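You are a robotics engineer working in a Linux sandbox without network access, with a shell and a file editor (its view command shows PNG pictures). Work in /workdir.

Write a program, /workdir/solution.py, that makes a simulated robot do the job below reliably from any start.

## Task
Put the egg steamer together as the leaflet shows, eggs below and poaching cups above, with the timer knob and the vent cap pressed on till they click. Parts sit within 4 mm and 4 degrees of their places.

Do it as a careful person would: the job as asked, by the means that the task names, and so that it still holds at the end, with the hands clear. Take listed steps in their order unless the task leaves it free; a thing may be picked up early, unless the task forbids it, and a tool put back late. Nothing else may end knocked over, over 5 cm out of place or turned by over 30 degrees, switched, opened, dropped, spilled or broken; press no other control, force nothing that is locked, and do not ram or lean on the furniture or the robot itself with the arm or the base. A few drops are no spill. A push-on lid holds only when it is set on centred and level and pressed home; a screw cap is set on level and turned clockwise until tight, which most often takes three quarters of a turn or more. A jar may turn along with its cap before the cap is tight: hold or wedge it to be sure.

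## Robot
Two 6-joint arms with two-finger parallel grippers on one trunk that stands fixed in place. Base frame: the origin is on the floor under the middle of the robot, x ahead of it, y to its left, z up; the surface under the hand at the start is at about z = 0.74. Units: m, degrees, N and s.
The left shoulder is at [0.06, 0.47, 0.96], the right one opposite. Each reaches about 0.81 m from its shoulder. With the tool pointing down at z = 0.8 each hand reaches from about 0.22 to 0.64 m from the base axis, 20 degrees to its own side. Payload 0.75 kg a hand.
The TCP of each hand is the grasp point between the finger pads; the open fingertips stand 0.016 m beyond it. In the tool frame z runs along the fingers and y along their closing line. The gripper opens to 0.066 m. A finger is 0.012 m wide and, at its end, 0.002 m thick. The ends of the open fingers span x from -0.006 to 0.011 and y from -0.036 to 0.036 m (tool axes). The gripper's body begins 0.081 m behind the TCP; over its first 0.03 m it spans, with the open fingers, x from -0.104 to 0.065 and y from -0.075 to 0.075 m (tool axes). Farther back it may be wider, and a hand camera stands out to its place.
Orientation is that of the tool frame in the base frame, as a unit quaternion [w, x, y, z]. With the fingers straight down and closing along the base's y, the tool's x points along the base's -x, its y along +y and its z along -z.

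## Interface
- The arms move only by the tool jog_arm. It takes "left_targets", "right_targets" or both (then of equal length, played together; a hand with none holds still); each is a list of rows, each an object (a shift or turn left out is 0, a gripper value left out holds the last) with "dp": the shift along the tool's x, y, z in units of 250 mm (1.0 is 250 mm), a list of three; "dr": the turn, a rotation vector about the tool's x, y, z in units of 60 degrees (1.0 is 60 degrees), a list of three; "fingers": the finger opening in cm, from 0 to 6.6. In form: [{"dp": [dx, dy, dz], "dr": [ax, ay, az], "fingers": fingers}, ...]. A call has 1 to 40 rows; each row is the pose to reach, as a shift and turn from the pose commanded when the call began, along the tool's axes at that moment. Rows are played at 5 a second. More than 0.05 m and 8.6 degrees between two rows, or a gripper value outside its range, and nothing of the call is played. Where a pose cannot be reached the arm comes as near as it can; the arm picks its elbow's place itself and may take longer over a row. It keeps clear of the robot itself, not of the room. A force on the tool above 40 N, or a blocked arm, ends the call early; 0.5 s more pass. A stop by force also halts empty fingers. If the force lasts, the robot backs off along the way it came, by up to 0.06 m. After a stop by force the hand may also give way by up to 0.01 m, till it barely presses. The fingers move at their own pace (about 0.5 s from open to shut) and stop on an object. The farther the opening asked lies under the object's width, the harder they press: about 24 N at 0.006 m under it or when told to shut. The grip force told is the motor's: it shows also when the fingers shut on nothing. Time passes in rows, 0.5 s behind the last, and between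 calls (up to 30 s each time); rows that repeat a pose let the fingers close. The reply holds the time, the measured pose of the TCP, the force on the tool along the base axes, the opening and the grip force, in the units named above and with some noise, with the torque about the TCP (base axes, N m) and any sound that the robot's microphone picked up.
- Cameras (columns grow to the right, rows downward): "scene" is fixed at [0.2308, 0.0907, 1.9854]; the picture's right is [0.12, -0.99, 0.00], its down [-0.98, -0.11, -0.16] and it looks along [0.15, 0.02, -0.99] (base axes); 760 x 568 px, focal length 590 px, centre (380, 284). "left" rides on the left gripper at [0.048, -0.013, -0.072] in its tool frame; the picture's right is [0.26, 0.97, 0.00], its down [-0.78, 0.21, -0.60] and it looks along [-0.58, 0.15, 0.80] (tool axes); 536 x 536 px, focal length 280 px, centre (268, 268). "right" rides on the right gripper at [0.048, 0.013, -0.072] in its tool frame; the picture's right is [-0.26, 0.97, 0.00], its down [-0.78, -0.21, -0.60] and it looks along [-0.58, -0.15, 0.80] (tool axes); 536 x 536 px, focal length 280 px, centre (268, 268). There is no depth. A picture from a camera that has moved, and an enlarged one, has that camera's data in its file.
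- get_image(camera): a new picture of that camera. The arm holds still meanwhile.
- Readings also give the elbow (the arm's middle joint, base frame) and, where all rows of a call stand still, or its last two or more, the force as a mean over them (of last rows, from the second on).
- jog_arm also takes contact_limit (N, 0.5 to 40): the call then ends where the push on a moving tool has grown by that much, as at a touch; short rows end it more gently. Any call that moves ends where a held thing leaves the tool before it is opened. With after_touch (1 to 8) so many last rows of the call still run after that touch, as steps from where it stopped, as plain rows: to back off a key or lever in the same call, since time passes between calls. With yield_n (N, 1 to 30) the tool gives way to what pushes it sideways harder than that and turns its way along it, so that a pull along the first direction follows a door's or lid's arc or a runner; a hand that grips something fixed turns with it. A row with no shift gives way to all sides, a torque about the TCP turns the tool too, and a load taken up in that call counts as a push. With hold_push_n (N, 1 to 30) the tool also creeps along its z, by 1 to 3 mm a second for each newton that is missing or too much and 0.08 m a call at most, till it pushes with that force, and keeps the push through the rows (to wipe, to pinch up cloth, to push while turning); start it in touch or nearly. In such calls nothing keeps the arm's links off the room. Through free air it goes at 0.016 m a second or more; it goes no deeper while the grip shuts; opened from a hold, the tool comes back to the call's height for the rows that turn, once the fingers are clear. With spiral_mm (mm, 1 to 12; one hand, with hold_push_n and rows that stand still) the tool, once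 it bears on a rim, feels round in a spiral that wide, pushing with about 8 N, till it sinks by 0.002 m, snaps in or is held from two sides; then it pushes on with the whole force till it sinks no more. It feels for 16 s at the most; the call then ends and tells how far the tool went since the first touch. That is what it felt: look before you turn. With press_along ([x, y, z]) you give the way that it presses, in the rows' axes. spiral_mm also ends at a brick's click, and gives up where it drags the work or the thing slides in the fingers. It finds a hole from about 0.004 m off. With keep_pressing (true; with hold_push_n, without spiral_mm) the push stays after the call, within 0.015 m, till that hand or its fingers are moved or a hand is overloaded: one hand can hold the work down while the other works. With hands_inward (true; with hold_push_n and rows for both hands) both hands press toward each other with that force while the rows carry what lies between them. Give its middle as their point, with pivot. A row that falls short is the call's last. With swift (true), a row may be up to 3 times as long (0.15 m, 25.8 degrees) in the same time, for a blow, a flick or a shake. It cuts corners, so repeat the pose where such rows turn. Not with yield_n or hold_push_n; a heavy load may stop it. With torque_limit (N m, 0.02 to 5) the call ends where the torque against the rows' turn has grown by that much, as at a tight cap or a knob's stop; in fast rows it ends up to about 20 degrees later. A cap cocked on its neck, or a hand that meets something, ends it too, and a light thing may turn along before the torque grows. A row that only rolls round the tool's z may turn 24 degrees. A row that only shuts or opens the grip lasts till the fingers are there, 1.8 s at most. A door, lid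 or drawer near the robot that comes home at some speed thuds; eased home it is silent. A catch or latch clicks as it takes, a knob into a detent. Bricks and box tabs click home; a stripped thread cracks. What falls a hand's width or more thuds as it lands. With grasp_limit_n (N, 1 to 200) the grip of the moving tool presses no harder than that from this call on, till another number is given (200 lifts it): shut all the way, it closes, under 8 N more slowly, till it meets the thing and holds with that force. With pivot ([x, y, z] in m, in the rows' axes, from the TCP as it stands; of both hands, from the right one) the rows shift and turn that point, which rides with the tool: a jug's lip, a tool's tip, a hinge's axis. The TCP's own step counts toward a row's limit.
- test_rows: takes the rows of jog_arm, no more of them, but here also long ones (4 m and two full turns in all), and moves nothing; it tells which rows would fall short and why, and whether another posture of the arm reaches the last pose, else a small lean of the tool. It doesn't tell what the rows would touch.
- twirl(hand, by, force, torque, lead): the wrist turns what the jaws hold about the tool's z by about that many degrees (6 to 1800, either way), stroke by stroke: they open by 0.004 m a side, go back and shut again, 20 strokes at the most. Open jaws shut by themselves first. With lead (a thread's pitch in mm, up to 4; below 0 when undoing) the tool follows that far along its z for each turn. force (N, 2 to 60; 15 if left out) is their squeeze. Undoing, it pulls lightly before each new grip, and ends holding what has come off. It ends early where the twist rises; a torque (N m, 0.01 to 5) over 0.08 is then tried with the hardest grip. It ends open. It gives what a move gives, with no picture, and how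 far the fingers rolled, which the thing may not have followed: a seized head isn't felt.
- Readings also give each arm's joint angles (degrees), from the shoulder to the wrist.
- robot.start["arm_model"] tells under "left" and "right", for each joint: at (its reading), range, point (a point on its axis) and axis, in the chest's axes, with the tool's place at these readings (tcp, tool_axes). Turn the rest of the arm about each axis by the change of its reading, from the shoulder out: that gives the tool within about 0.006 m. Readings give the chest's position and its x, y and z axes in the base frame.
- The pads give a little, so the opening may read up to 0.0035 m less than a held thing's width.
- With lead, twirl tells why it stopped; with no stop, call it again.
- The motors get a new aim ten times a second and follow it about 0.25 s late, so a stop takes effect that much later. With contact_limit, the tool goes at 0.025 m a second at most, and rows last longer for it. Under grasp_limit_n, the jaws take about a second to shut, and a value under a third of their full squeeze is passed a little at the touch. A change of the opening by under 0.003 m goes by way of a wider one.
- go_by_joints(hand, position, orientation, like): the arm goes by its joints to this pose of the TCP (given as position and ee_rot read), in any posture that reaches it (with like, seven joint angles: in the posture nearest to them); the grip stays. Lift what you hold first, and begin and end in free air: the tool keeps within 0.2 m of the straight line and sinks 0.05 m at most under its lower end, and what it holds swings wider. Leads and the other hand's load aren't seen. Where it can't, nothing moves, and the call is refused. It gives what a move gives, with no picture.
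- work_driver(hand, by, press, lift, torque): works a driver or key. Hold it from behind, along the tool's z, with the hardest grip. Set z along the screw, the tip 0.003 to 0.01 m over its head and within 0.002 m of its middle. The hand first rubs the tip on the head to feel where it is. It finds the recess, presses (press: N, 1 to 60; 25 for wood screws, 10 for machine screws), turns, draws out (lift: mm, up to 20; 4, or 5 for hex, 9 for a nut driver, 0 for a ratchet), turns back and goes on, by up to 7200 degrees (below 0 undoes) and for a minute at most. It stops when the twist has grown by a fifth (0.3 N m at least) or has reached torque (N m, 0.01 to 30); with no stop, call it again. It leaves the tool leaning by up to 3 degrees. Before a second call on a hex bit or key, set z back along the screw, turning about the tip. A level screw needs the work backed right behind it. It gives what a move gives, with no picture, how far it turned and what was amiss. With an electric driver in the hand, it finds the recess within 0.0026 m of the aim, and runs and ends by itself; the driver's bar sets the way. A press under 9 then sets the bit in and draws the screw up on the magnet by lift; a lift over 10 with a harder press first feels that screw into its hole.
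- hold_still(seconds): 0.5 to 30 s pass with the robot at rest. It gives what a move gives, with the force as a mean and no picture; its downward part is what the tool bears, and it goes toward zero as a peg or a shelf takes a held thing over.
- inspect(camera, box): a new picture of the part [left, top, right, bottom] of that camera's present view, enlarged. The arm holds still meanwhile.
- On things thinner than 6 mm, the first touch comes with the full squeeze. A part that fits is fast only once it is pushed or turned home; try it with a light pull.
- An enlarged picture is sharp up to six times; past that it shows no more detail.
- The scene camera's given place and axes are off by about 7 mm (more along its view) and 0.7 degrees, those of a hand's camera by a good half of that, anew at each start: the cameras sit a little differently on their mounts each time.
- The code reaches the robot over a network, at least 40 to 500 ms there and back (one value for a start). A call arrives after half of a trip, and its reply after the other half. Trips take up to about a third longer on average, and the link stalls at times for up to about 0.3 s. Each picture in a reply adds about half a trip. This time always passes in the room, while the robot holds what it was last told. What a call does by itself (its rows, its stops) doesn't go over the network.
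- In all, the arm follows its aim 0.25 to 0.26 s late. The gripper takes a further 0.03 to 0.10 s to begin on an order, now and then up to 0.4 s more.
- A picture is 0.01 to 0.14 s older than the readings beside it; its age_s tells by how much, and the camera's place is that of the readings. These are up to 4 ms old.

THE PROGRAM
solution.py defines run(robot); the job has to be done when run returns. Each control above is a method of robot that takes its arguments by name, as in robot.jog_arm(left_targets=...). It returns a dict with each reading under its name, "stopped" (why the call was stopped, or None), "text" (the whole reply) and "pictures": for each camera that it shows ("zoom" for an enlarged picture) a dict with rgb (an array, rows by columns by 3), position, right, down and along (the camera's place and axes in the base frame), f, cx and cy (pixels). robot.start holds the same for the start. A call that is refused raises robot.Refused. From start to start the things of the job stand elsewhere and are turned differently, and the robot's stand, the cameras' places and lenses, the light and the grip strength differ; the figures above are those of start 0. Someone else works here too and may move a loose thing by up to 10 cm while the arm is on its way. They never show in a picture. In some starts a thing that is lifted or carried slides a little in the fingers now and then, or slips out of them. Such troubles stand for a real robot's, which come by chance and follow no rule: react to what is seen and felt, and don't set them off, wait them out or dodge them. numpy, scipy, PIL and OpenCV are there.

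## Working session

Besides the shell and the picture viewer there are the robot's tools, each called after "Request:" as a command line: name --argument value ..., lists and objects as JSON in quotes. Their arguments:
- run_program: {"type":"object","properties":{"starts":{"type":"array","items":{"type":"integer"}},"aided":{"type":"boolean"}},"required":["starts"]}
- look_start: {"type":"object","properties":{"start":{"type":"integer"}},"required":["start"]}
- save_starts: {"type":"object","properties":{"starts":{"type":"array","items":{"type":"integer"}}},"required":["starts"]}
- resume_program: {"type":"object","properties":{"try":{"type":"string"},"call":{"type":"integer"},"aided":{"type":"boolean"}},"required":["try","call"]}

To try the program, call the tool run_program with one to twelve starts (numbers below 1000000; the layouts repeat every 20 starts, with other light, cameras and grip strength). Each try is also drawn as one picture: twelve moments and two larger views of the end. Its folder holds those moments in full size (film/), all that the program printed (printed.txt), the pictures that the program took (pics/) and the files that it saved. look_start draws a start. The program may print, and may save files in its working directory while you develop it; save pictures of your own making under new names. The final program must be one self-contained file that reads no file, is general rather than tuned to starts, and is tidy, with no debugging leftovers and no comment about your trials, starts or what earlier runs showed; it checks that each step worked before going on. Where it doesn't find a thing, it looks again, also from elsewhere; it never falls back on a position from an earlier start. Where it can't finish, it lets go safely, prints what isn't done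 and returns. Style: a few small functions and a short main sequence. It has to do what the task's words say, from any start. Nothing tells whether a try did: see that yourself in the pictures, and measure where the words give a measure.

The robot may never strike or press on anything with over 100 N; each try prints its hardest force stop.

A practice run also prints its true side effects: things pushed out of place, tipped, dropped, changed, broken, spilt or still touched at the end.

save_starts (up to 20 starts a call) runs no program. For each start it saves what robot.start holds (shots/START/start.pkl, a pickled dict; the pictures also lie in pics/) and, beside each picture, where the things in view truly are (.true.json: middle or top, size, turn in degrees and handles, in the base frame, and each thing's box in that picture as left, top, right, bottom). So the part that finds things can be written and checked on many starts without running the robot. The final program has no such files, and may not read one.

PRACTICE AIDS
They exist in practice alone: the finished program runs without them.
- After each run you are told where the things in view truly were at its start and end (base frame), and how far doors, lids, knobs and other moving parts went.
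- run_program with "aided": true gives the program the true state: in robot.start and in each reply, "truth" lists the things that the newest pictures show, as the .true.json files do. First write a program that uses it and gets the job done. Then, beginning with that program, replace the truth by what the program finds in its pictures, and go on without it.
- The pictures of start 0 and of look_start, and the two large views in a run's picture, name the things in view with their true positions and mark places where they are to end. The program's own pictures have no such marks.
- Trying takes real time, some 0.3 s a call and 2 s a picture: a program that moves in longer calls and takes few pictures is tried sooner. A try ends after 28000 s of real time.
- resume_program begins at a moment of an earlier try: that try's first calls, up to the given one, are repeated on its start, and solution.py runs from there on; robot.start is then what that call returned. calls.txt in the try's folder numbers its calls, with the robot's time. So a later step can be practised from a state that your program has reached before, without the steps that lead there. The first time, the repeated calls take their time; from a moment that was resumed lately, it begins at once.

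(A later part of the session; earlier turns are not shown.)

```bash
cd /workdir; cat dev/x12.py dev/l_job.py dev/k_act.py
```

```text
@hook(GL,'straighten')
def _(old,b,kind):
    if -30<true_base()[1,3]<-10 and kind in('egg','cup','cap') and kind not in DBG:
        DBG[kind]=1;t=of_kind(b.things,SEATS[kind][0])[0];say('PRINT forced test')
        slide(b,t,shift(0,{'egg':0,'cup':2,'cap':5}[kind],0)@t.pose@rot_z({'egg':4.5,'cup':-3.5,'cap':0}[kind]));set_in(b,kind)
    old(b,kind)
# ---------------------------------------------------------------- the job

TOLERANCE = 4  # mm and degrees
SAG = {"egg": 1.4}  # an egg that leans goes on leaning slowly, so its tilt counts for more


def turn_error(thing, pose):
    return heading((inv(turned_like(pose, thing)) @ thing.pose)[:3, 0])


def misfit(thing, seat):
    """How far a part is from a seat, in mm or degrees, whichever is more."""
    leaning = tilt(inv(seat.pose) @ thing.pose) * SAG.get(thing.kind, 1)
    return max(norm(thing.middle - apply(seat.pose, UP * MIDDLE[thing.kind])), np.hypot(leaning, turn_error(thing, seat.pose)))


def check_seats(bench, kind):
    """Measures the seated parts of a kind; those that are off count as loose again."""
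    parts, places = [thing for thing in of_kind(bench.things, kind) if thing.seated], seats(kind, bench.things)
    views = bench.steamer_views(places[0].support, parts[0]) if parts else []
    for thing in parts:
        found = bench.refit(thing, views)
        seat = min(places, key=lambda seat: misfit(thing, seat))
        limit = TOLERANCE if thing.approved else min(2.5 + 0.5 * thing.seatings, TOLERANCE)
        thing.seated = thing.approved = misfit(thing, seat) < limit and found or thing.clicked
        if thing.seated and kind in LARGE:
            thing.pose = levelled(thing, seat.pose)
    return all(thing.seated for thing in parts)


def make_room(bench, part):
    """Slides the base a little from where it first stood, to where it leaves a hand most room at a part."""
    base, present = bench.base, bench.base.pose
    neighbours = [thing for thing in without(bench.things, base) if not thing.seated]

    def cost(pose):
        if gaps([pose], base.shape.skin, neighbours)[0, :-1].min() < 6:
            return np.inf
        bench.move(base, pose)
        route = Route(bench, part, [Stop(part.pose)], [], 0.3)
        bench.move(base, present)
        return route.cost

    poses = [shift(offset) @ bench.home for offset in polar(38, np.arange(90, 271, 15))]
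    costs = [cost(pose) for pose in poses]
    if np.isinf(min(costs)):
        raise Setback(f"the {part.kind} is out of reach")
    slide(bench, base, poses[np.argmin(costs)])


def set_in(bench, kind):
    """Works on the parts of one kind until all of them are seen to sit right."""
    fewest = np.inf
    for _ in range(6 + 3 * KIT[kind]):
        bench.review(kind)
        if not check_seats(bench, kind):
            bench.review(kind)
        loose = [thing for thing in of_kind(bench.things, kind) if not thing.seated]
        if not loose:
            return
        if len(loose) < fewest:
            fewest, bench.tried = len(loose), []
        try:
            carry(bench, next_route(bench, loose, [hardest_seat(bench, kind)]))
        except NoWay:
            make_room(bench, loose[0])
    raise Setback(f"the {kind} does not come to sit right")


def press_home(bench, kind):
    """Presses a push-on part until it has clicked."""
    thing = of_kind(bench.things, kind)[0]
    for _ in range(2):
        if not thing.clicked:
            press(bench, thing)
            set_in(bench, kind)
    if not thing.clicked:
        raise Setback(f"the {kind} does not click")


def straighten(bench, kind):
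    """Sees that the work on one kind has not pushed the stack off the base's axis.

    If it has, the top part is slid back, and a little past the axis to draw its support along.
    """
    base, stack = bench.base, [of_kind(bench.things, name)[0] for name in (kind, SEATS[kind][0]) if name in LARGE]
    for limit in (3.1, 3.5, TOLERANCE):
        if all(norm(off_axis(thing, base)) + 0.85 * abs(turn_error(thing, base.pose)) < limit for thing in stack):
            return
        if limit < TOLERANCE:
            seat = seats(stack[0].kind, bench.things)[0]
            slide(bench, stack[0], shift(-1.4 * off_axis(seat.support, base)) @ turned_like(seat.pose, stack[0]))
            set_in(bench, kind)
    raise Setback(f"the {stack[0].kind} stays off the base's axis")


def assemble(bench, kind):
    """Does one step of the leaflet."""
    set_in(bench, kind)
    if kind in PUSH_ON:
        press_home(bench, kind)
    straighten(bench, kind)


def is_shaky(egg, tray):
    """Whether an egg stands on end on a board, where the first jolt would set it rolling."""
    from_holes = norm(apply(inv(tray.pose), egg.middle)[:2] - HOLDER_HOLES, axis=1)
    return tilt(egg.pose) < 15 and egg.pose[2, 3] > TABLE + BOARD / 2 and from_holes.min() > 15


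def secure_eggs(bench):
    """Moves shaky eggs into the holder, those near the table's edge first."""
    for _ in range(KIT["egg"]):
        bench.review("egg")
        shaky = [egg for egg in of_kind(bench.things, "egg") if is_shaky(egg, of_kind(bench.things, "tray")[0])]
        if not shaky:
            return
        egg = min(shaky, key=lambda egg: egg.middle[0])
        carry(bench, next_route(bench, [egg], [stop for stop in rests(egg, bench.things) if tilt(stop.pose) < 1]))


def prepare(bench):
    """Finds everything on the table and calibrates the arms against the base."""
    for arm in bench.arms:
        arm.go_by_joints(arm.joints)
    bench.park()
    bench.find_base()
    bench.take_stock()
    for arm in bench.arms:
        calibrate(bench.eyes, arm, bench.base, bench.things)


def succeeds(step, bench, *arguments):
    """Does a step; after a setback that it cannot get over, lets go and begins it afresh, twice at most."""
    for _ in range(3):
        try:
            step(bench, *arguments)
            return True
        except Setback as setback:
            print("Setback:", setback)
            let_go(bench)
            for thing in bench.things:
                thing.glimpse = None
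    return False


def run(robot):
    bench, to_do = Bench(robot), list(SEATS)
    if succeeds(prepare, bench):
        succeeds(secure_eggs, bench)
        while to_do and succeeds(assemble, bench, to_do[0]):
            to_do.pop(0)
    print(f"Not done: {', '.join(to_do)}." if to_do else "The steamer is assembled.")
# ---------------------------------------------------------------- picking, placing and pressing

SQUEEZE = {"egg": 18}  # N; the other parts take the full grip
RELEASE_HEIGHT = {"egg": 0, "knob": 2, "cap": 2}  # over the seat; 0.9 for the other parts


def roomy_opening(thing, tool, things):
    """The opening that best shares the room between the part inside the fingers and the things outside."""
    def tightness(opening):
        inside = gaps([tool], fingers_shape(opening).skin, [thing])[0, 0]
        return np.exp(-np.r_[inside, hand_gaps(tool[None], opening, without(things, thing))[0]] / 2).sum()
    width = PINCHES[thing.kind][0]
    return min(range(width + 4, width + 20, 3), key=tightness)


def take_hold(bench, thing, leg):
    """Goes to a part, makes sure that it is still there and shuts the fingers on it."""
    arm, planned, opening = leg.arm, thing.pose, roomy_opening(thing, leg.first, bench.things)
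    travel(arm, arm.posture(backed_off(leg.first)), bench.things, opening)
    bench.confirm(thing, arm)
    bench.tried.append(leg.first)
    tool = thing.pose @ inv(planned) @ leg.first
    arm.work, thing.glimpse = thing, None
    arm.land(shift(0, 0, 8) @ tool, UP * FINGER_TIP, 0.9)
    overlap = FINGER_TIP - apply(inv(tool), thing.skin)[:, 2].min()
    arm.sink_to(shift(0, 0, min(overlap - 5.5, 0.8)) @ tool)
    arm.grip(0, grasp_limit_n=SQUEEZE.get(thing.kind, 200))
    width = PINCHES[thing.kind][0]
    if not (arm.squeezes() and 0.8 * width - 4 < arm.opening < 1.3 * width + 1):
        arm.grip(opening)
        raise Setback(f"the fingers missed the {thing.kind}")


def pick(bench, thing, leg):
    take_hold(bench, thing, leg)
    leg.arm.load, leg.arm.grasp = thing, inv(leg.arm.tool()) @ thing.pose
    leg.arm.glide(shift(0, 0, 22) @ leg.arm.tool(), 8)


def release(bench, arm):
    arm.load = None
    arm.grip(roomy_opening(arm.work, arm.tool(), bench.things))
    arm.glide(backed_off(arm.tool()), 14)


def turned_like(pose, thing):
    """Of the poses that look the same as this one, the nearest to how the part is turned now."""
    step = SYMMETRY.get(thing.kind, 0.01)
    return pose @ rot_z(step * round(heading((inv(pose) @ thing.pose)[:3, 0]) / step))


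def off_axis(thing, base):
    return (thing.pose - base.pose)[:3, 3] * [1, 1, 0]


def aim(bench, arm, stop):
    """Measures the part in the fingers and returns its goal; a large part keeps to the base's axis as it can."""
    thing, centring = arm.load, 0 * UP
    if stop.support:
        views = bench.steamer_views(stop.support, thing, arm.side)
        centring = -off_axis(stop.support, bench.base) * (thing.kind in LARGE)
    else:
        views = bench.views(ball(thing.middle, thing.shape.radius + 25), arm.side)
    if not arm.squeezes() or (not bench.refit(thing, views) and stop.support):
        raise Setback(f"the {thing.kind} has slipped")
    arm.grasp = inv(arm.tool()) @ thing.pose
    goal = shift(centring / max(norm(centring) / 0.8, 1)) @ turned_like(stop.pose, thing)
    if np.isinf(crowding((goal @ inv(arm.grasp))[None], thing.kind, without(bench.things, thing), 0)[0]):
        raise Setback(f"the {thing.kind} has shifted in the fingers")
    return goal


def line_up(bench, arm, stop):
    """Brings the held part to just above the stop, by eye; returns the tool's pose at which it will be down."""
    goal, tolerance = aim(bench, arm, stop), 0.4 if stop.support else 1.0
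    above = shift(UP * (stop.depth + 4) - arm.sinking_drift())
    for attempt in range(4):
        arm.land(above @ goal @ inv(arm.grasp), arm.grasp[:3, 3], tolerance)
        goal = aim(bench, arm, stop)
        aside, askew = norm((above @ goal - arm.load.pose)[:2, 3]), norm(to_twist(inv(goal) @ arm.load.pose)[3:])
        if max(aside / 1.5, askew / 3) < tolerance * (1 + 0.3 * attempt):
            return goal @ inv(arm.grasp)
    raise Setback(f"the {arm.load.kind} does not line up")


def place(bench, leg):
    arm, stop, thing = leg.arm, leg.stop, leg.arm.load
    bench.tried.append(leg.last)
    travel(arm, arm.posture(shift(0, 0, stop.depth + 16) @ leg.last), bench.things)
    tool = line_up(bench, arm, stop)
    arm.touch_down(shift(0, 0, RELEASE_HEIGHT.get(thing.kind, 0.9)) @ tool)
    if stop.support and (arm.tool() - tool)[2, 3] > 0.5 * stop.depth + 1:
        raise Setback(f"the {thing.kind} does not go in")
    if thing.kind == "egg":
        arm.call(arm.robot.hold_still, seconds=1)
    thing.seated = bool(stop.support)
    thing.seatings += thing.seated
    release(bench, arm)


def withdraw(arm):
    """Lifts the hand out of any touch, makes its commanded pose known again and notes a lost load."""
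    if arm.load and arm.load.clicked:
        arm.load = None
    for _ in range(3):
        with contextlib.suppress(Setback):
            if arm.squeezes() and not arm.load:
                arm.grip(arm.opening + 10)
            height = min(arm.tool()[2, 3] + 40, TABLE + 280)
            arm.send(arm.commands(arm.sweep(arm.joints, raised(arm, arm.joints, height), 12)))
            arm.go_by_joints(arm.joints)
            break
    if arm.load and not arm.squeezes():
        arm.load.pose, arm.load = NOWHERE, None


@contextlib.contextmanager
def with_recovery(arm):
    """Ends the steps inside at a setback, and withdraws the hand."""
    try:
        yield
    except Setback as setback:
        print("Setback:", setback)
        withdraw(arm)


def carry(bench, route):
    """Does a route's first leg; a part that will not go there is set down on the table."""
    thing, arm = route.thing, route.legs[0].arm
    with with_recovery(arm):
        pick(bench, thing, route.legs[0])
    for attempt in range(6):
        if arm.load:
            with with_recovery(arm):
                goals = route.goals if attempt < 3 else rests(thing, bench.things)
                place(bench, best_route(bench, [thing], goals, [route.margin / 3, 0]).legs[0])
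    if arm.load:
        raise Setback(f"the {thing.kind} cannot be set down")
    bench.park()


def pressing_pose(bench, thing):
    """The best arm and tool pose for pressing on a part's top, and the point of the shut fingers that does it."""
    leans = np.arange(-66, 67, 3)
    tips = np.c_[2.95 - 5.25 * np.sign(leans), 0 * leans, 0 * leans + FINGER_TIP]
    top = shift(0, 0, thing.shape.skin[:, 2].max())
    tools = thing.pose @ top @ spins(thing.kind) @ np.array([[rot_y(180 + a) @ shift(-tip)] for a, tip in zip(leans, tips)])
    costs = np.array([strain(arm, tools, 0.5) for arm in bench.arms]) + (leans[:, None] / 25) ** 2
    usable = np.isfinite(costs).any(0)
    costs[:, usable] += np.exp(4 - hand_gaps(tools[usable], 0, without(bench.things, thing)).min(1) / 2)
    arm, lean, spin = np.unravel_index(costs.argmin(), costs.shape)
    return bench.arms[arm], tools[lean, spin], tips[lean]


def press(bench, thing):
    """Presses a push-on part with the shut fingers, harder and harder, until it clicks."""
    arm, tool, tip = pressing_pose(bench, thing)
    arm.work, hold = thing, inv(thing.pose) @ tool
    with with_recovery(arm):
        travel(arm, arm.posture(backed_off(tool)), bench.things, opening_for(thing.kind))
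        bench.confirm(thing, arm)
        arm.land(shift(0, 0, 6) @ thing.pose @ hold, tip, 0.7, opening=0)
        arm.sink_to(thing.pose @ hold)
        touching = arm.commanded()
        for _ in range(4):
            if not thing.clicked:
                arm.push(arm.give(-8 * UP, tip))
        arm.push((touching - arm.commanded())[:3, 3], 8)
        withdraw(arm)
    bench.park()


def slide(bench, thing, goal):
    """Slides and turns a large part a short way, with all that is on it."""
    for leg in Route(bench, thing, [Stop(thing.pose)], [], 0.6).legs:
        with with_recovery(leg.arm):
            take_hold(bench, thing, leg)
            leg.arm.shove(goal @ inv(levelled(thing, goal)) @ leg.arm.tool())
            bench.move(thing, goal)
            release(bench, leg.arm)
    thing.pose = levelled(thing, goal)
    bench.park()


def levelled(thing, seat):
    """A large part's pose with the height and the level of its seat, and with its turn too if the part is round."""
    facing = heading((thing.pose if thing.kind in SYMMETRY else seat)[:3, 0])
    return shift(*thing.middle[:2], seat[2, 3]) @ rot_z(facing)


def let_go(bench):
    """Lowers what a hand still holds onto what is under it, opens the fingers and parks."""
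    for arm in bench.arms:
        if arm.load:
            lowered = [shift(0, 0, -drop) @ arm.load.pose for drop in range(400)]
            drop = np.argmax(gaps(lowered, arm.load.shape.skin, without(bench.things, arm.load)).min(1) < 2)
            with contextlib.suppress(Setback):
                arm.glide(shift(0, 0, -drop) @ arm.tool(), 12)
            arm.load = None
        withdraw(arm)
    with contextlib.suppress(Setback):
        bench.park()
```

```bash
cd /workdir; cat dev/j_plan.py dev/i_bench.py
```

```text
# ---------------------------------------------------------------- planning

# How each part is pinched: the opening, and pairs of a height on its axis and the depth past the TCP that meets it.
PINCHES = {
    "knob": (35, [(13, 9)]), "beaker": (38, [(46, 6), (32, 6)]), "rack": (17, [(55, 8)]), "egg": (41, [(26, 7)]),
    "ring": (3, [(48, 6)]), "tier": (17, [(49, 8)]), "cup": (46, [(23, 8)]), "lid": (31, [(77, 9)]),
    "cap": (28, [(11, 9)]), "base": (5, [(63, 12)]),
}
WALLS = {"ring": (-83.5, 83.5), "base": (-88.6, 88.6)}  # these are pinched so far from their axis
# Ever weaker pinches for where there is no other way: skewed by an angle against the axis, or with the very tips.
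MAKESHIFTS = {"knob": [(15, 13, 0)], "beaker": [(54, 13, 0)], "cup": [(26, 13, 0)], "cap": [(13, 12, 0), (14, 15.5, 0)],
              "egg": [(27, 6, -25), (27, 6, 25), (29, 14, 0), (35, 11, 0), (40, 10, 0)]}
# In the leaflet's order: what bears each part, its places and its height on that, and how deep it goes in.
SEATS = {
    "knob": ("base", [SPINDLE], 34, 11), "beaker": ("base", [WELL], 22, 12), "rack": ("base", [(0, 0)], 40, 12),
    "egg": ("rack", RACK_HOLES, 6.3, 4), "ring": ("base", [(0, 0)], 58, 7), "tier": ("ring", [(0, 0)], 53, 7),
    "cup": ("tier", TIER_POCKETS, 11, 6), "lid": ("tier", [(0, 0)], 11, 7), "cap": ("lid", [(0, 0)], 85, 8),
}
LEG_COST, BLOCKER_COST = 6, 16
Leg = collections.namedtuple("Leg", "arm first last stop")  # first and last are the tool's poses


class NoWay(Setback):
    """No hand can take a part where it has to go."""


class Stop:
    """A pose where a part may be taken or left. A seat rides on its support."""

    def __init__(self, offset, support=None, depth=0, cost=0):
        self.offset, self.support, self.depth, self.cost = offset, support, depth, cost

    @property
    def pose(self):
        return self.support.pose @ self.offset if self.support else self.offset


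def seats(kind, things):
    support, places, height, depth = SEATS[kind]
    return [Stop(shift(*at, height), of_kind(things, support)[0], depth) for at in places]


def opening_for(kind, margin=1):
    return PINCHES[kind][0] + round(3 + 4 * margin)


@functools.cache
def spins(kind):
    """The turns that leave a part looking the same."""
    return np.array([rot_z(angle) for angle in range(0, 360, SYMMETRY.get(kind, 9))])


@functools.cache
def holds(kind, makeshift=False):
    """The tool's poses in the part's frame, spins aside."""
    pinches = MAKESHIFTS.get(kind, []) if makeshift else [(*pinch, 0) for pinch in PINCHES[kind][1]]
    poses = np.reshape([rot_z(around) @ shift(0, aside, height) @ turn([skew, 0, 0]) @ rot_y(lean) @ shift(-2.4, 0, -depth)
                        for around in range(0, SYMMETRY.get(kind, 9), 9)
                        for aside in WALLS.get(kind, [0])
                        for height, depth, skew in pinches
                        for lean in (range(112, 249, 4) if kind in LARGE else range(0, 360, 6 if skew else 3))], (-1, 4, 4))
    return poses[gaps(poses, hand_shape(opening_for(kind)).skin, [Thing(kind, np.eye(4))])[:, 0] > 1]


def backed_off(tools):
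    """Where the hand looks from before it goes to these poses: the wrist raised, the fingers dipped."""
    dips = np.zeros_like(tools) + np.eye(4)
    dips[..., :3, :3] = Rotation.from_rotvec(tools[..., 2, :1] * [0, -9, 0], degrees=True).as_matrix()
    return shift(0, 0, 65) @ tools @ shift(0, 0, -HAND) @ dips @ shift(0, 0, HAND)


def strain(arm, tools, margin):
    """How awkward these tool poses are for an arm; infinite where it cannot work."""
    lean = np.degrees(np.arccos(np.clip(-tools[..., 2, 2], -1, 1)))
    slope = np.degrees(np.arcsin(np.clip(np.abs(tools[..., 2, 1]), 0, 1)))
    costs, level = np.full(lean.shape, np.inf), (lean < 72 - 5 * margin) & (slope < 30 - 8 * margin)
    q = arm.postures(tools[level])
    usable = within_limits(q, margin) & within_limits(arm.postures(backed_off(tools[level])), margin / 2)
    cost = ((lean[level] / 40) ** 2 + (slope[level] / 10) ** 2 + (q[:, 3] / 60) ** 2 + (q[:, 5] / 170) ** 2
            + np.exp((35 - q[:, 2]) / 6) + np.exp((q[:, 1] - 67) / 2) + np.exp((20 - q[:, 4]) / 8))
    costs[level] = np.where(usable, cost, np.inf)
    return costs


def hand_gaps(tools, opening, things):
    """The gaps that the hand leaves to each thing and the table as it comes to these poses."""
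    return np.min([gaps(poses, hand_shape(opening).skin, things, 12)
                   for poses in (tools, shift(0, 0, 18) @ tools, backed_off(tools))], axis=0)


def can_give_way(thing):
    return thing.kind in KIT and thing.kind not in LARGE and not thing.seated


def least_gap(margin):
    """The gap that the hand has to keep; with no margin at all it may brush."""
    return 1.5 * margin if margin else -1.8


def crowding(tools, kind, things, margin):
    """The cost of the hand's nearness to things; small loose parts can be moved aside at a price."""
    room = hand_gaps(tools, opening_for(kind, margin), things)
    in_the_way = (room < least_gap(margin)) & [*map(can_give_way, things), False]
    least = np.where(in_the_way, 12, room).min(1)
    nearness = 120 / (1 + np.maximum(least, 0)) ** 2 - 20 * np.minimum(least, 0)
    return np.where(least > least_gap(margin), nearness, np.inf) + BLOCKER_COST * in_the_way.sum(1)


def familiarity(tools, tried):
    """A cost for poses like those that have been tried in vain."""
    return sum(3 * np.exp(-(((tools - pose)[..., :3, :] / [0.7, 0.7, 0.7, 25]) ** 2).sum((-1, -2))) for pose in tried)


def cheapest_chain(table, goal_count):
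    """(stop, hold, next stop) steps from stop 0 to one of the next goal_count, and their cost.

    table holds the cost of taking or leaving the part at each stop with each hold.
    """
    to_go = np.full(len(table), np.inf)
    to_go[1:goal_count + 1] = 0
    for _ in range(4):
        holding = (table + to_go[:, None]).min(0)
        to_go = np.minimum(to_go, (table + holding).min(1) + LEG_COST)
    chain, here = [], 0
    while 0 < to_go[here] < np.inf:
        hold = np.argmin(table[here] + holding)
        chain.append((here, hold, np.argmin(table[:, hold] + to_go)))
        here = chain[-1][2]
    return chain, to_go[0]


class Route:
    """The cheapest way of a part to one of the goals, over rests where the hold or the hand changes."""

    def __init__(self, bench, thing, goals, rests, margin):
        self.thing, self.goals, self.margin, self.others = thing, goals, margin, without(bench.things, thing)
        holder = next((arm for arm in bench.arms if arm.load is thing), None)
        special = [inv(holder.grasp)] if holder else holds(thing.kind, True) if margin < 1 else []
        grips, stops = np.array([*special, *holds(thing.kind)]), [Stop(thing.pose), *goals, *rests]
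        spun = spins(thing.kind) @ grips[:, None]
        costs = np.array([[strain(arm, stop.pose @ spun, margin) + stop.cost for arm in bench.arms] for stop in stops])
        checked = {0} if holder else set()
        if holder:
            costs[0] = np.inf
            costs[0, bench.arms.index(holder), 0, 0] = 0
        else:
            costs[:, :, :len(special)] += LEG_COST * np.linspace(1, 2, len(special))[:, None]
        while True:
            chain, self.cost = cheapest_chain(costs.min(-1).reshape(len(stops), -1), len(goals))
            unchecked = {k for here, _, there in chain for k in (here, there)} - checked
            if not unchecked:
                break
            k = min(unchecked)
            usable = np.isfinite(costs[k]).any(0)
            tools = stops[k].pose @ spun[usable]
            costs[k][:, usable] += crowding(tools, thing.kind, self.others, margin) + familiarity(tools, bench.tried)
            checked.add(k)
        self.legs = []
        for here, hold, there in chain:
            arm, grip = divmod(hold, len(grips))
            ends = [stops[k].pose @ spun[grip, costs[k, arm, grip].argmin()] for k in (here, there)]
            self.legs.append(Leg(bench.arms[arm], *ends, stops[there]))

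    def blockers(self):
        """The small parts that have to be moved aside first."""
        small = list(filter(can_give_way, self.others))
        tools = np.array([pose for leg in self.legs for pose in (leg.first, leg.last)])
        room = np.minimum(hand_gaps(tools, opening_for(self.thing.kind, self.margin), small).min(0),
                          gaps([leg.stop.pose for leg in self.legs], self.thing.shape.skin, small).min(0) - 5)
        return [thing for thing, gap in zip(small, room) if gap < least_gap(self.margin)]


def level_spots(feet, things):
    """Points on the table, the boards and the holder where these feet stand level and safe."""
    tray, furniture = of_kind(things, "tray")[0], of_kind(things, "tray", "board")
    grid = apply(tray.pose, [(x, y, 0) for x in range(-66, 270, 11) for y in range(-594, 595, 22)])
    points = grid[:, None] + feet * [1, 1, 0]
    ground = np.where(apply(inv(tray.pose), points)[..., 0] > -102, 0, -TABLE)
    for level, thing in itertools.product((BOARD, 22), furniture):
        outside = thing.shape.distance(apply(inv(thing.pose), points + UP * (level - 4)))
        ground = np.where(outside < -3, level, np.where(outside < 3, level + 1, ground))
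    heights = ground.max(1)
    reach = np.where((ground == heights[:, None] // 2 * 2)[..., None], feet @ circle(1, 12).T, -99).max(1).min(1)
    return (grid + UP * (heights // 2 * 2)[:, None])[(reach > 18) & (np.abs(grid[:, 1]) < 430)]


def rests(thing, things):
    """Stops, well spread, where a part can be left for a while."""
    kind, others, found = thing.kind, without(things, thing), []
    parts = without(others, *of_kind(others, "tray", "board"))
    price = np.array([BLOCKER_COST / 2 if can_give_way(part) and kind in LARGE else 99 for part in parts])
    upright = [rot_z(angle) for angle in range(0, SYMMETRY.get(kind, 1), 24)]
    lying = [] if kind in LARGE else [turn(polar(LYING[kind], angle)) for angle in range(0, 360, 45)]
    for attitude in upright + lying:
        skin, on_side = apply(attitude, thing.shape.skin - UP * MIDDLE[kind]), tilt(attitude) > 1
        bottom = skin[:, 2].min()
        if kind == "egg" and not on_side:
            spots = apply(of_kind(things, "tray")[0].pose, [(*at, 22 - EGG_SINK) for at in HOLDER_HOLES])
        else:
            spots = level_spots(skin[skin[:, 2] < bottom + 1] if kind in LARGE else circle(24, 12), others)
        poses = np.array([shift(spot - UP * bottom) for spot in spots]) @ attitude @ shift(0, 0, -MIDDLE[kind])
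        room = gaps(poses, thing.shape.skin, parts, 45)[:, :-1]
        costs = (room < 7) @ price + 12 / np.where(room < 7, 45, room).min(1) + 3 * on_side
        for _ in range(7 if on_side else 60):
            best = costs.argmin()
            if costs[best] < 30:
                found.append(Stop(poses[best], depth=2, cost=costs[best]))
            costs[norm(spots - spots[best], axis=1) < (130 if on_side else 50)] = 99
    return found


def hardest_seat(bench, kind):
    """The free seat that is left when, of all filled, the one easiest to get at is emptied again and again."""
    fixed = [thing for thing in bench.things if not can_give_way(thing)]
    free = {seat: Thing(kind, seat.pose) for seat in seats(kind, fixed)
            if not any(part.seated and norm((seat.pose - part.pose)[:3, 3]) < 15 for part in of_kind(fixed, kind))}
    for filler in free.values():
        filler.seated = True

    def effort(seat):
        tools = (seat.pose @ spins(kind) @ holds(kind)[:, None]).reshape(-1, 4, 4)
        costs = np.min([strain(arm, tools, 1) for arm in bench.arms], axis=0)
        usable, others = np.isfinite(costs), fixed + without(free.values(), free[seat])
        return np.min(costs[usable] + crowding(tools[usable], kind, others, 1), initial=np.inf)
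    while len(free) > 1:
        del free[min(free, key=effort)]
    return next(iter(free))


def best_route(bench, parts, goals, margins=(1, 0.6, 0.3)):
    """The route for whichever of the parts gets to a goal most easily, with the widest margin that leaves one."""
    for margin in margins:
        route = min((Route(bench, part, goals, [], margin) for part in parts), key=lambda route: route.cost)
        for part in parts:
            if route.cost > 2 * LEG_COST + (6 if len(route.legs) == 1 else BLOCKER_COST):
                route = min(route, Route(bench, part, goals, rests(part, bench.things), margin), key=lambda route: route.cost)
        if route.legs:
            return route
    raise NoWay(f"there is no way to move the {parts[0].kind}")


def next_route(bench, parts, goals):
    """The best route or, if that is blocked, the route that takes a blocker aside."""
    route = best_route(bench, parts, goals)
    blockers = route.blockers()
    if not blockers:
        return route
    needed = np.array([route.thing.middle] + [leg.stop.pose[:3, 3] for leg in route.legs])
    aside = [stop for stop in rests(blockers[0], bench.things)
             if norm((needed - stop.pose[:3, 3])[:, :2], axis=1).min() > route.thing.shape.radius + 50]
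    return best_route(bench, blockers[:1], aside)


# ---------------------------------------------------------------- keeping track of the parts

KIT = {"tier": 1, "rack": 1, "lid": 1, "ring": 1, "beaker": 1, "cup": 4, "cap": 1, "knob": 1, "egg": 5}
LEAST_SCORE = {"base": 0.4, "tier": 0.45, "rack": 0.33, "lid": 0.28, "ring": 0.14, "beaker": 0.3, "cup": 0.27,
               "cap": 0.35, "knob": 0.35, "egg": 0.35}
LOOKOUTS = np.array([[waist, 15, 85, 0, 105, 0] for waist in (0, -45)], float)
NOWHERE = shift(0, 0, -1000)


class Bench:
    """The arms, the cameras, and what they know to be on the table."""

    def __init__(self, robot):
        self.arms = [Arm(robot, side) for side in ("left", "right")]
        self.arms[0].other, self.arms[1].other = self.arms[::-1]
        self.eyes = Eyes(robot, self.arms)
        self.base = Thing("base", NOWHERE)
        self.home = NOWHERE  # where the base was first seen
        self.things = [Thing("trunk", np.eye(4)), Thing("clutter", np.eye(4)), self.base]
        self.tried = []  # tool poses that did not get the present part seated

    def park(self):
        for arm in sorted(self.arms, key=lambda arm: -arm.tool()[1, 3] * arm.outward):
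            take_posture(arm, PARK, self.things)

    def views(self, points, first="scene"):
        cameras = sorted(("scene", "left", "right"), key=lambda camera: camera != first)
        return [view for camera in cameras if (view := self.eyes.view(camera, points))]

    def surveys(self):
        """Looks at the table with the fixed camera and then with each hand from above."""
        yield Survey(self.eyes.view("scene"))
        for arm in self.arms:
            for posture in LOOKOUTS:
                take_posture(arm, posture, self.things)
                yield Survey(self.eyes.view(arm.side))
            self.park()
        yield Survey(self.eyes.view("scene"))

    def move(self, thing, pose):
        """Notes a new pose; the base takes the seated parts along."""
        if thing is self.base:
            for rider in self.things:
                rider.pose = pose @ inv(thing.pose) @ rider.pose if rider.seated else rider.pose
        thing.pose = pose

    def find_base(self):
        """Finds the base and levels the fixed camera on it; everything else is measured against the two."""
        for survey in self.surveys():
            for spot in survey.spots("base")[:4]:
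                view = self.eyes.view("scene", ball(spot, 185))
                fit = view and identify("base", spot, [view], [])
                if fit and fit.score > 0.55:
                    level = moved(np.eye(4), to_twist(swing(fit.pose[:3, 2], UP)), self.eyes.scene[:3, 3])
                    level = shift(0, 0, TABLE - (level @ fit.pose)[2, 3]) @ level
                    self.eyes.scene = level @ self.eyes.scene
                    self.base.pose = self.home = level @ fit.pose
                    return self.park()
        raise Setback("the base is not to be seen")

    def take_stock(self):
        """Places the furniture, and each part at its likeliest spot until it is looked at closely."""
        survey = Survey(self.eyes.view("scene"))
        self.things = of_kind(self.things, "trunk", "base")
        for kind, (count, x) in FURNITURE.items():
            fits = [identify(kind, [x, y, TABLE], [survey.view], self.things) for y in range(-500, 501, 125)]
            for _ in range(count):
                self.things.append(Thing(kind, best_of(f for f in fits if vacant(kind, f.middle, self.things)).pose))
        for kind, count in KIT.items():
            spots = survey.spots(kind)
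            for _ in range(count):
                poses = (resting(kind, spot, np.eye(4), self.things) for spot in spots if vacant(kind, spot, self.things))
                self.things.append(Thing(kind, next(poses, NOWHERE)))

    def locate(self, thing, survey):
        """Looks closely for a part where it was, then where the survey suggests."""
        kind = thing.kind
        others = [other for other in without(self.things, thing) if not (other.seated and thing is self.base)]
        for spot in itertools.chain([] if thing.pose is NOWHERE else [thing.middle], survey.candidates(kind, others)):
            views = self.views(ball(spot, thing.shape.radius + 25), survey.view.camera)
            fit = views and identify(kind, spot, views, others)
            if (fit and fit.score > LEAST_SCORE[kind] and survey.likeness(kind, [fit.middle])[0] > 0.02
                    and vacant(kind, fit.middle, of_kind(others, kind))):
                return self.move(thing, fit.pose)
        self.move(thing, NOWHERE)

    def review(self, wanted):
        """With the arms parked, follows up whatever has moved; searches on while a wanted kind is missing."""
        loose = [thing for thing in of_kind(self.things, "base", *KIT) if not thing.seated]
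        for survey in self.surveys():
            for thing in loose:
                if thing.pose is NOWHERE or self.has_moved(thing, survey.view):
                    self.locate(thing, survey)
                thing.glimpse = self.glimpse(thing, survey.view) if survey.view.camera == "scene" else None
            loose = [thing for thing in loose if thing.pose is NOWHERE]
            if not of_kind(loose, "base", wanted):
                return self.park()
        raise Setback(f"the {loose[0].kind} is not to be seen")

    def glimpse(self, thing, view):
        fit = Fit(thing.kind, thing.pose, [view], [4, 4, 0.1, 0.1, 0.1, 1], without(self.things, thing)).refine(3, 2)
        return fit.score, fit.middle

    def has_moved(self, thing, view):
        if thing.glimpse is None:
            return True
        score, middle = self.glimpse(thing, view)
        return score < 0.7 * thing.glimpse[0] or norm(middle - thing.glimpse[1]) > 2.5

    def steamer_views(self, support, part, first="scene"):
        """Views of the steamer and a part over it, lined up on the base and on what will bear the part."""
        anchors = [self.base] + without([support], self.base)
        views = self.views(np.vstack([thing.skin[::3] + offset for thing in anchors + [part]
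                                      for offset in circle(14, 4)]), first)
        for anchor in anchors:
            fit = Fit(anchor.kind, anchor.pose, views, [2, 2, 0.05, 0.03, 0.03, 2], without(self.things, anchor))
            fit = best_of([fit.branch(fit.pose).refine(*reaches) for reaches in ((4, 3, 2), (16, 9, 5, 3, 2))])
            if fit.score < LEAST_SCORE[anchor.kind] * 0.7:
                raise Setback(f"the {anchor.kind} is not where it was")
            self.move(anchor, fit.pose)
            for view, drift, weights in zip(views, fit.drifts, fit.drift_weights):
                view.pose = shift(-view.across(fit.middle) @ drift) @ view.pose
                view.slack = np.linalg.inv(weights) + 0.04 * np.eye(3)
        return views

    def refit(self, thing, views, spread=(4, 4, 4, 5, 5, 5)):
        """Measures a part that is about where it is thought to be; tells whether it was there."""
        def from_afar(offset):
            return start.branch(shift(offset) @ thing.pose).refine(24, 14, 8, 4, 2)

        start = Fit(thing.kind, thing.pose, views, spread, without(self.things, thing))
        fit = best_of([start.search(8), from_afar(0 * UP)])
        if fit.score < 1.45 * LEAST_SCORE[thing.kind]:
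            fit = best_of([fit, *map(from_afar, 12 * np.r_[np.eye(3), -np.eye(3)])])
        fit = fit.shake((7, 0, 0), (0, 7, 0))
        if fit.score > LEAST_SCORE[thing.kind]:
            thing.pose = fit.pose
        return thing.pose is fit.pose

    def confirm(self, thing, arm):
        """Measures a part with the hand that is about to touch it."""
        expected, view = thing.middle, self.eyes.view(arm.side, ball(thing.middle, thing.shape.radius + 20))
        if not (view and self.refit(thing, [view], (3, 3, 2, 0.5, 0.5, 0.5))) or norm(thing.middle - expected) > 8:
            thing.glimpse = None
            raise Setback(f"the {thing.kind} is not where it was")
```

```bash
cd /workdir; cat dev/e_arm.py dev/f_room.py
```

```text
# ---------------------------------------------------------------- the arms

UPPER_ARM, FOREARM, HAND = np.array([60.0, 0, 300]), 300.0, 199.7
JOINT_AXES = (2, 1, 1, 2, 1, 2)
LINK_WEIGHTS = ((1, 7.7, (20, 0, 240)), (2, 3.1, (0, 0, 105)), (3, 4.0, (0, 0, -49)), (4, 1.1, (0, 0, 47)),
                (5, 6.9, (-10, 0, -105)))
GIVE = np.array([0.3, 0.17, 0.107, 0.5, 0.5, 0.5])  # degrees per N m
FRICTION = np.array([0.26, 0.17, 0.5, 0.18, 0.15, 0.33])  # degrees of command that do not move a joint
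LOAD_FRICTION = np.array([0, 0.073, 0, 0, 0, 0])
OPEN = 66.0
# Sigmas of an arm's errors: joint zeros, pose of its foot, pose of its camera, bending under weight.
ERROR_SPREAD = np.array([2, 1, 1, 3, 3, 3, 12, 12, 3, 0.2, 0.2, 0.01, 4, 4, 4, 0.5, 0.5, 0.5, 0.03, 0.05, 0.3, 0.3])


class Setback(Exception):
    """A step did not go as planned."""


class Arm:
    """One arm: its kinematics, its calibration, and moves that make up for sag and friction."""

    def __init__(self, robot, side):
        self.robot, self.side = robot, side
        model = robot.start["arm_model"][side]
        self.foot = shift(1000 * (np.array(robot.start["chest position"]) + model["point"][1]))
        self.outward = np.sign(self.foot[1, 3])
        self.signs = np.array([-self.outward, 1, 1, -self.outward, 1, -self.outward])
        self.errors = np.zeros(len(ERROR_SPREAD))
        self.command = None
        self.load = self.grasp = self.other = None
        self.work = None  # the part that the hand last went for; a click is put down to it
        self.read(robot.start)
        self.mount = inv(self.links(self.joints)[-1]) @ View(robot.start["pictures"][side]).told

    def links(self, q):
        steps = (self.foot @ rot_z(q[0]), rot_y(q[1]), shift(UPPER_ARM) @ rot_y(q[2]),
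                 shift(0, 0, FOREARM) @ rot_z(q[3]), rot_y(q[4]), rot_z(q[5]) @ shift(0, 0, HAND))
        return list(itertools.accumulate(steps, np.matmul))

    def rates(self, q, point=(0, 0, 0)):
        """Shift and turn of a point of the hand for one degree of each joint."""
        links = np.array(self.links(q))
        axes = links[np.arange(6), :3, JOINT_AXES]
        return np.c_[np.radians(np.cross(axes, apply(links[-1], point) - links[:, :3, 3])), axes].T

    def weight_torques(self, q):
        links = np.array(self.links(q))
        axes = links[np.arange(6), :3, JOINT_AXES]
        torques = np.zeros(6)
        for link, weight, centre in LINK_WEIGHTS:
            lever = apply(links[link], centre) - links[:, :3, 3]
            torques[:link + 1] += weight * (lever[:, 0] * axes[:, 1] - lever[:, 1] * axes[:, 0])[:link + 1] / 1000
        return torques

    def deviation(self, q, errors):
        return errors[:6] + np.r_[0, errors[18:], 0] * self.weight_torques(q)

    def stand(self, errors):
        return self.foot @ from_twist(errors[6:12])

    def tool(self, q=None, errors=None):
        """The true pose of the tool at these joint readings."""
        q, errors = self.joints if q is None else q, self.errors if errors is None else errors
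        return self.stand(errors) @ inv(self.foot) @ self.links(q + self.deviation(q, errors))[-1]

    def lens(self, errors=None):
        """The camera's pose in the tool frame."""
        return self.mount @ from_twist((self.errors if errors is None else errors)[12:18])

    def postures(self, poses):
        """Joint readings for many tool poses, bending aside; the elbow is NaN out of reach."""
        poses = inv(self.stand(self.errors)) @ poses
        wrist = poses[..., :3, 3] - HAND * poses[..., :3, 2]
        out, upper, crook = np.hypot(wrist[..., 0], wrist[..., 1]), norm(UPPER_ARM), np.arctan2(*UPPER_ARM[::2])
        cosine = (out ** 2 + wrist[..., 2] ** 2 - upper ** 2 - FOREARM ** 2) / (2 * upper * FOREARM)
        bend = np.arccos(np.clip(cosine, -1, 1))
        lean = np.arctan2(out, wrist[..., 2]) - np.arctan2(FOREARM * np.sin(bend), upper + FOREARM * np.cos(bend))
        waist, pitch = np.arctan2(wrist[..., 1], wrist[..., 0]), lean + bend
        ahead, left = polar(1, np.degrees(waist)), polar(1, np.degrees(waist) + 90)
        sine, cos = np.sin(pitch)[..., None], np.cos(pitch)[..., None]
        hand = np.stack([ahead * cos - UP * sine, left, ahead * sine + UP * cos], -2) @ poses[..., :3, :3]
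        return np.degrees(np.stack([
            waist, lean - crook, np.where(cosine > 1, np.nan, bend + crook),
            np.arctan2(hand[..., 1, 2], hand[..., 0, 2]), np.arccos(np.clip(hand[..., 2, 2], -1, 1)),
            np.arctan2(hand[..., 2, 1], -hand[..., 2, 0])], -1)) - self.errors[:6]

    def posture(self, pose):
        q = self.postures(pose)
        if not within_limits(q, 0):
            raise Setback("a pose is out of reach")
        return q + self.errors[:6] - self.deviation(q, self.errors)

    def read(self, reply):
        """Takes a reply's readings; the pose sharpens the rounded joint angles."""
        q = np.delete(reply[self.side + "_joint angles"], 2) * self.signs
        told = shift(1000 * np.array(reply[self.side + "_position"]))
        told[:3, :3] = Rotation.from_quat(np.roll(reply[self.side + "_ee_rot"], -1)).as_matrix()
        own = self.links(q)[-1]
        weights = np.repeat([0.25, 0.75], 3)
        miss = weights * np.r_[(told - own)[:3, 3], to_twist(told @ inv(own))[3:]]
        rates = weights[:, None] * self.rates(q)
        self.joints = q + np.linalg.solve(rates.T @ rates + np.eye(6), rates.T @ miss)
        self.opening = 1000 * reply[self.side + "_gripper_width"]
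        self.reply = reply

    def call(self, control, **arguments):
        try:
            reply = control(**arguments)
        except self.robot.Refused as refusal:
            raise Setback(str(refusal)) from refusal
        self.read(reply)
        self.other.read(reply)
        if self.work and self.work.kind in PUSH_ON and re.search("heard:.*(snap|click)", reply["text"]):
            self.work.clicked = self.work.seated = True
        if self.load:
            self.load.pose = self.tool() @ self.grasp
        if reply["stopped"]:
            self.command = None
            raise Setback(reply["stopped"])

    def go_by_joints(self, q):
        """A move through free air that also makes the commanded pose known."""
        pose = self.links(q + self.lead(q, 0))[-1]
        self.call(self.robot.go_by_joints, hand=self.side, position=(pose[:3, 3] / 1000).tolist(),
                  orientation=np.roll(Rotation.from_matrix(pose[:3, :3]).as_quat(), 1).tolist(),
                  like=np.insert(q * self.signs, 2, 0).tolist())
        self.command = pose

    def commanded(self):
        """The commanded pose; after a stop it can only be guessed."""
        return self.links(self.joints + self.lead(self.joints, 0))[-1] if self.command is None else self.command

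    def send(self, poses, opening=None, **options):
        """Plays commanded poses as rows."""
        track = [self.commanded()]
        for pose in poses:
            count = int(span(track[-1], pose, 49, 8.5)) + 1
            track += [between(track[-1], pose, (k + 1) / count) for k in range(count)]
        for first in range(0, len(track) - 1, 40):
            twists = [to_twist(inv(track[first]) @ pose).round(6) for pose in track[first + 1:first + 41]]
            rows = [{"dp": (t[:3] / 250).tolist(), "dr": (t[3:] / 60).tolist()} for t in twists]
            if opening is not None:
                rows[0]["fingers"] = float(np.clip(opening, 0, OPEN)) / 10
            self.call(self.robot.jog_arm, **{self.side + "_targets": rows}, **options)
            self.command = None if self.command is None else track[first + len(rows)]

    def ease(self, poses, opening=None, **options):
        """Plays rows that give way to a hard push; they also land more exactly than plain ones."""
        self.send(poses, opening, yield_n=30, **options)

    def lead(self, q, way):
        """How far the command has to lie ahead of joints that move this way (-1, 0 or 1 each)."""
        torques = self.weight_torques(q)
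        return way * (FRICTION + LOAD_FRICTION * np.abs(torques)) - GIVE * torques

    def commands(self, path):
        """The commanded poses that take the joints through these postures."""
        poses, last, way = [], self.joints, np.zeros(6)
        for q in path:
            moving = np.abs(q - last) > 0.02
            way = np.where(moving, np.sign(q - last), way)
            last = np.where(moving, q, last)
            poses.append(self.links(q + self.lead(q, way))[-1])
        return poses

    def follow(self, path, play, opening=None):
        play(self.commands([*path, path[-1]]), opening)
        if span(self.tool(), self.tool(path[-1]), 22, 5) > 1:
            self.command = None
            raise Setback("the arm did not get where it was sent")

    def sweep(self, start, end, pace=38):
        """Postures from one to another, easing in and out."""
        poses = [self.links(q)[-1] for q in np.linspace(start, end, 6)]
        count = int(1.57 * 5 * max(span(a, b, pace, 8.2) for a, b in zip(poses, poses[1:]))) + 1
        return [start + (end - start) * share for share in eased(count)]

    def straight(self, pose, pace):
        """Postures along a straight line, easing in and out."""
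        start = self.tool()
        count = int(1.5 * span(start, pose, pace, 6)) + 1
        return [self.posture(between(start, pose, share)) for share in eased(count)]

    def glide(self, pose, pace):
        self.follow(self.straight(pose, pace), self.ease)

    def run_in(self, pose):
        """A way down to a pose that takes up each joint's slack: its first posture and its commands."""
        goal = self.posture(pose)
        elbow = 1 if goal[2] > self.posture(shift(0, 0, 1) @ pose)[2] else -1
        way = np.array([1, 1, elbow, -1, -1, 1])
        back = self.rates(goal, (0, 0, -HAND))[:3] @ (way * [-0.25, 0.2 * elbow - 0.8, -0.8, 0, 0, 0])
        last = self.links(goal + self.lead(goal, way))[-1]
        return (self.posture(shift(back) @ pose) - way * [0, 0.1, 0.1, 0.7, 0.9, 0.7],
                [shift(back * share) @ last for share in (1, 0.5, 0.15, 0, 0)])

    def land(self, pose, point, tolerance, opening=None):
        """Comes down until a point of the hand is where it would be at this tool pose, ready to sink on."""
        for attempt, gain in enumerate((0.85, 0.6, 0.5, 0.5, 0)):
            first, poses = self.run_in(pose)
            self.ease(self.commands(self.straight(self.tool(first), 12)) + poses, opening)
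            miss = apply(self.tool(), point) - apply(pose, point)
            if norm(miss * [1, 1, 0.15]) < tolerance * (1 + 0.2 * attempt ** 2):
                return
            if norm(miss * [1, 1, 0.6]) > 6:
                break
            self.command = shift(gain * miss * [1, 1, 0.7]) @ self.commanded()
        raise Setback("the hand does not settle")

    def push(self, offset, pace=4):
        """Shifts the command without turning it."""
        start = self.commanded()
        count = int(norm(offset) / pace) + 1
        self.ease([shift(offset * min((k + 1) / count, 1)) @ start for k in range(count + 1)])

    def sink_to(self, pose):
        self.push(UP * (pose - self.tool())[2, 3])

    def sinking_drift(self):
        """How far the hand strays aside as it sinks after a landing."""
        return apply(rot_z(self.joints[0]), [0.15, 0.27, 0])

    def touch_down(self, pose):
        """Sinks gently until the tool is at the pose's height or is borne."""
        self.sink_to(shift(0, 0, 2) @ pose)
        lag = 0
        for _ in range(4):
            if (self.tool() - pose)[2, 3] > 0.1 and lag < 2.5:
                self.sink_to(shift(0, 0, -0.8) @ pose)
                lag += (self.tool() - pose)[2, 3] + 0.8

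    def shove(self, pose):
        """Works the tool toward a nearby pose against friction, by moving the command on by what is missing."""
        for _ in range(7):
            missing = span(self.tool(), pose, 0.9, 0.6)
            if missing > 1:
                start, end = self.commanded(), pose @ inv(self.tool()) @ self.commanded()
                self.ease([between(start, end, share) for share in eased(int(missing / 3) + 1)] + [end])

    def give(self, force, point):
        """How far the command has to shift for a blocked point of the hand to push with this force."""
        rates = self.rates(self.joints, point)[:3]
        return rates @ (GIVE * np.degrees(rates.T @ force) / 1000)

    def grip(self, opening, **options):
        self.ease([self.commanded()] * 2, opening, **options)

    def squeezes(self):
        return self.opening > 0.4 and self.reply[self.side + "_finger_force"] > 5

    def bodies(self):
        """The arm's (shape, pose) pairs."""
        links = self.stand(self.errors) @ inv(self.foot) @ self.links(self.joints + self.errors[:6])
        return [(hand_shape(round(self.opening)), self.tool()), (LINK_SHAPE, links[2]),
                (LINK_SHAPE, links[1] @ swing(UP, UPPER_ARM))]


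def span(a, b, length, angle):
    """The step between two poses in units of a length or an angle, whichever counts more."""
    step = to_twist(inv(a) @ b)
    return max(norm(step[:3]) / length, norm(step[3:]) / angle)


def within_limits(q, margin=1.0):
    low = np.array([-100, -60, 17, -150, 4, -173]) + margin * np.array([0, 0, 7, 50, 8, 8])
    high = np.array([100, 70.3, 162, 150, 124, 173]) - margin * np.array([0, 1.5, 8, 50, 8, 8])
    camera_clear = (q[..., 4] < 108 - 8 * margin) | (np.abs(q[..., 5]) < 130 - 8 * margin)
    return ((q > low) & (q < high)).all(-1) & camera_clear


# ---------------------------------------------------------------- things, gaps and routes

PARK = np.array([38.0, 10, 98, -56, 109, 0])


class Thing:
    def __init__(self, kind, pose):
        self.kind, self.shape, self.pose = kind, SHAPES[kind], pose
        self.glimpse = None  # its fit in the last picture of the whole table
        self.seatings = 0
        self.seated = self.approved = self.clicked = False

    @property
    def middle(self):
        return apply(self.pose, [0, 0, MIDDLE[self.kind]])

    @property
    def skin(self):
        return apply(self.pose, self.shape.skin)


def without(things, *left_out):
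    return [thing for thing in things if thing not in left_out]


def gaps(poses, points, things, far=20):
    """For each pose, the gaps from points that ride on it to each thing and, last, to the table."""
    poses = np.asarray(poses)
    cloud = points @ poses[:, :3, :3].swapaxes(1, 2) + poses[:, None, :3, 3]
    found = np.full((len(poses), len(things) + 1), far, float)
    found[:, -1] = np.minimum(cloud[..., 2].min(1) - TABLE, far)
    owners, cloud = np.repeat(np.arange(len(poses)), len(points)), cloud.reshape(-1, 3)
    x, y, z = cloud.T.copy()
    for k, thing in enumerate(things):
        skin = thing.skin
        low, high = skin.min(0) - far, skin.max(0) + far
        near = np.flatnonzero((z < high[2]) & (x > low[0]) & (x < high[0]) & (y > low[1]) & (y < high[1]))
        if len(near):
            np.minimum.at(found[:, k], owners[near], thing.shape.distance(apply(inv(thing.pose), cloud[near])))
    return found


def raised(arm, q, height):
    """The posture with the tool lifted to at least this height, drawn in or leaning where the arm needs it."""
    pose = arm.tool(q)
    if height <= pose[2, 3]:
        return q
    pose = shift(0, 0, height - pose[2, 3]) @ pose
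    inward = unit((arm.foot - pose)[:3, 3] * [1, 1, 0])
    changes = sorted(itertools.product(range(0, 150, 4), range(0, 40, 4)), key=lambda change: change[0] + 6 * change[1])
    choices = arm.postures(np.array([moved(pose, np.r_[inward * step, np.cross(UP, inward) * lean], pose[:3, 3])
                                     for step, lean in changes]))
    return choices[np.argmax(within_limits(choices, 0) & (choices[:, 2] > min(q[2], 30)))]


def travel(arm, goal, things, opening=None):
    """Takes the hand and its load to a posture, no higher than it takes to clear everything."""
    points = hand_shape(max(round(arm.opening), opening or 0)).skin
    if arm.load:
        points = np.vstack([points, apply(arm.grasp, arm.load.shape.skin)])
    obstacles, routes = without(things, arm.load), []
    for height in TABLE + np.arange(60, 400, 30):
        corners = [arm.joints, raised(arm, arm.joints, height), raised(arm, goal, height), goal]
        if not within_limits(np.array(corners[1:]), -0.1).all():
            continue
        up, across, down = (gaps([arm.tool(q) for q in subdivided(leg, [2, 2, 3, 6, 6, 10])], points, obstacles).min(1)
                            for leg in zip(corners, corners[1:]))
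        routes.append((min(up.min() - min(up[0], 12) + 1.5, across.min() - 18, down.min() - min(down[-1], 12) + 1.5), corners))
        if routes[-1][0] > 0:
            break
    spare, corners = max(routes, key=lambda route: route[0], default=(-99, None))
    if spare < -9:
        raise Setback("there is no free way")
    path = [q for a, b in zip(corners, corners[1:]) if np.abs(a - b).max() > 0.5
            for q in arm.sweep(a, b, 30 if arm.load else 42)]
    arm.follow(path or [goal], arm.send, opening)


def take_posture(arm, posture, things):
    """Takes a posture that is given for the left arm; the right arm mirrors it."""
    posture = posture * np.where([1, 0, 0, 1, 0, 1], arm.outward, 1)
    if np.abs(arm.joints - posture).max() > 3:
        travel(arm, posture, things)
        arm.go_by_joints(posture)
```

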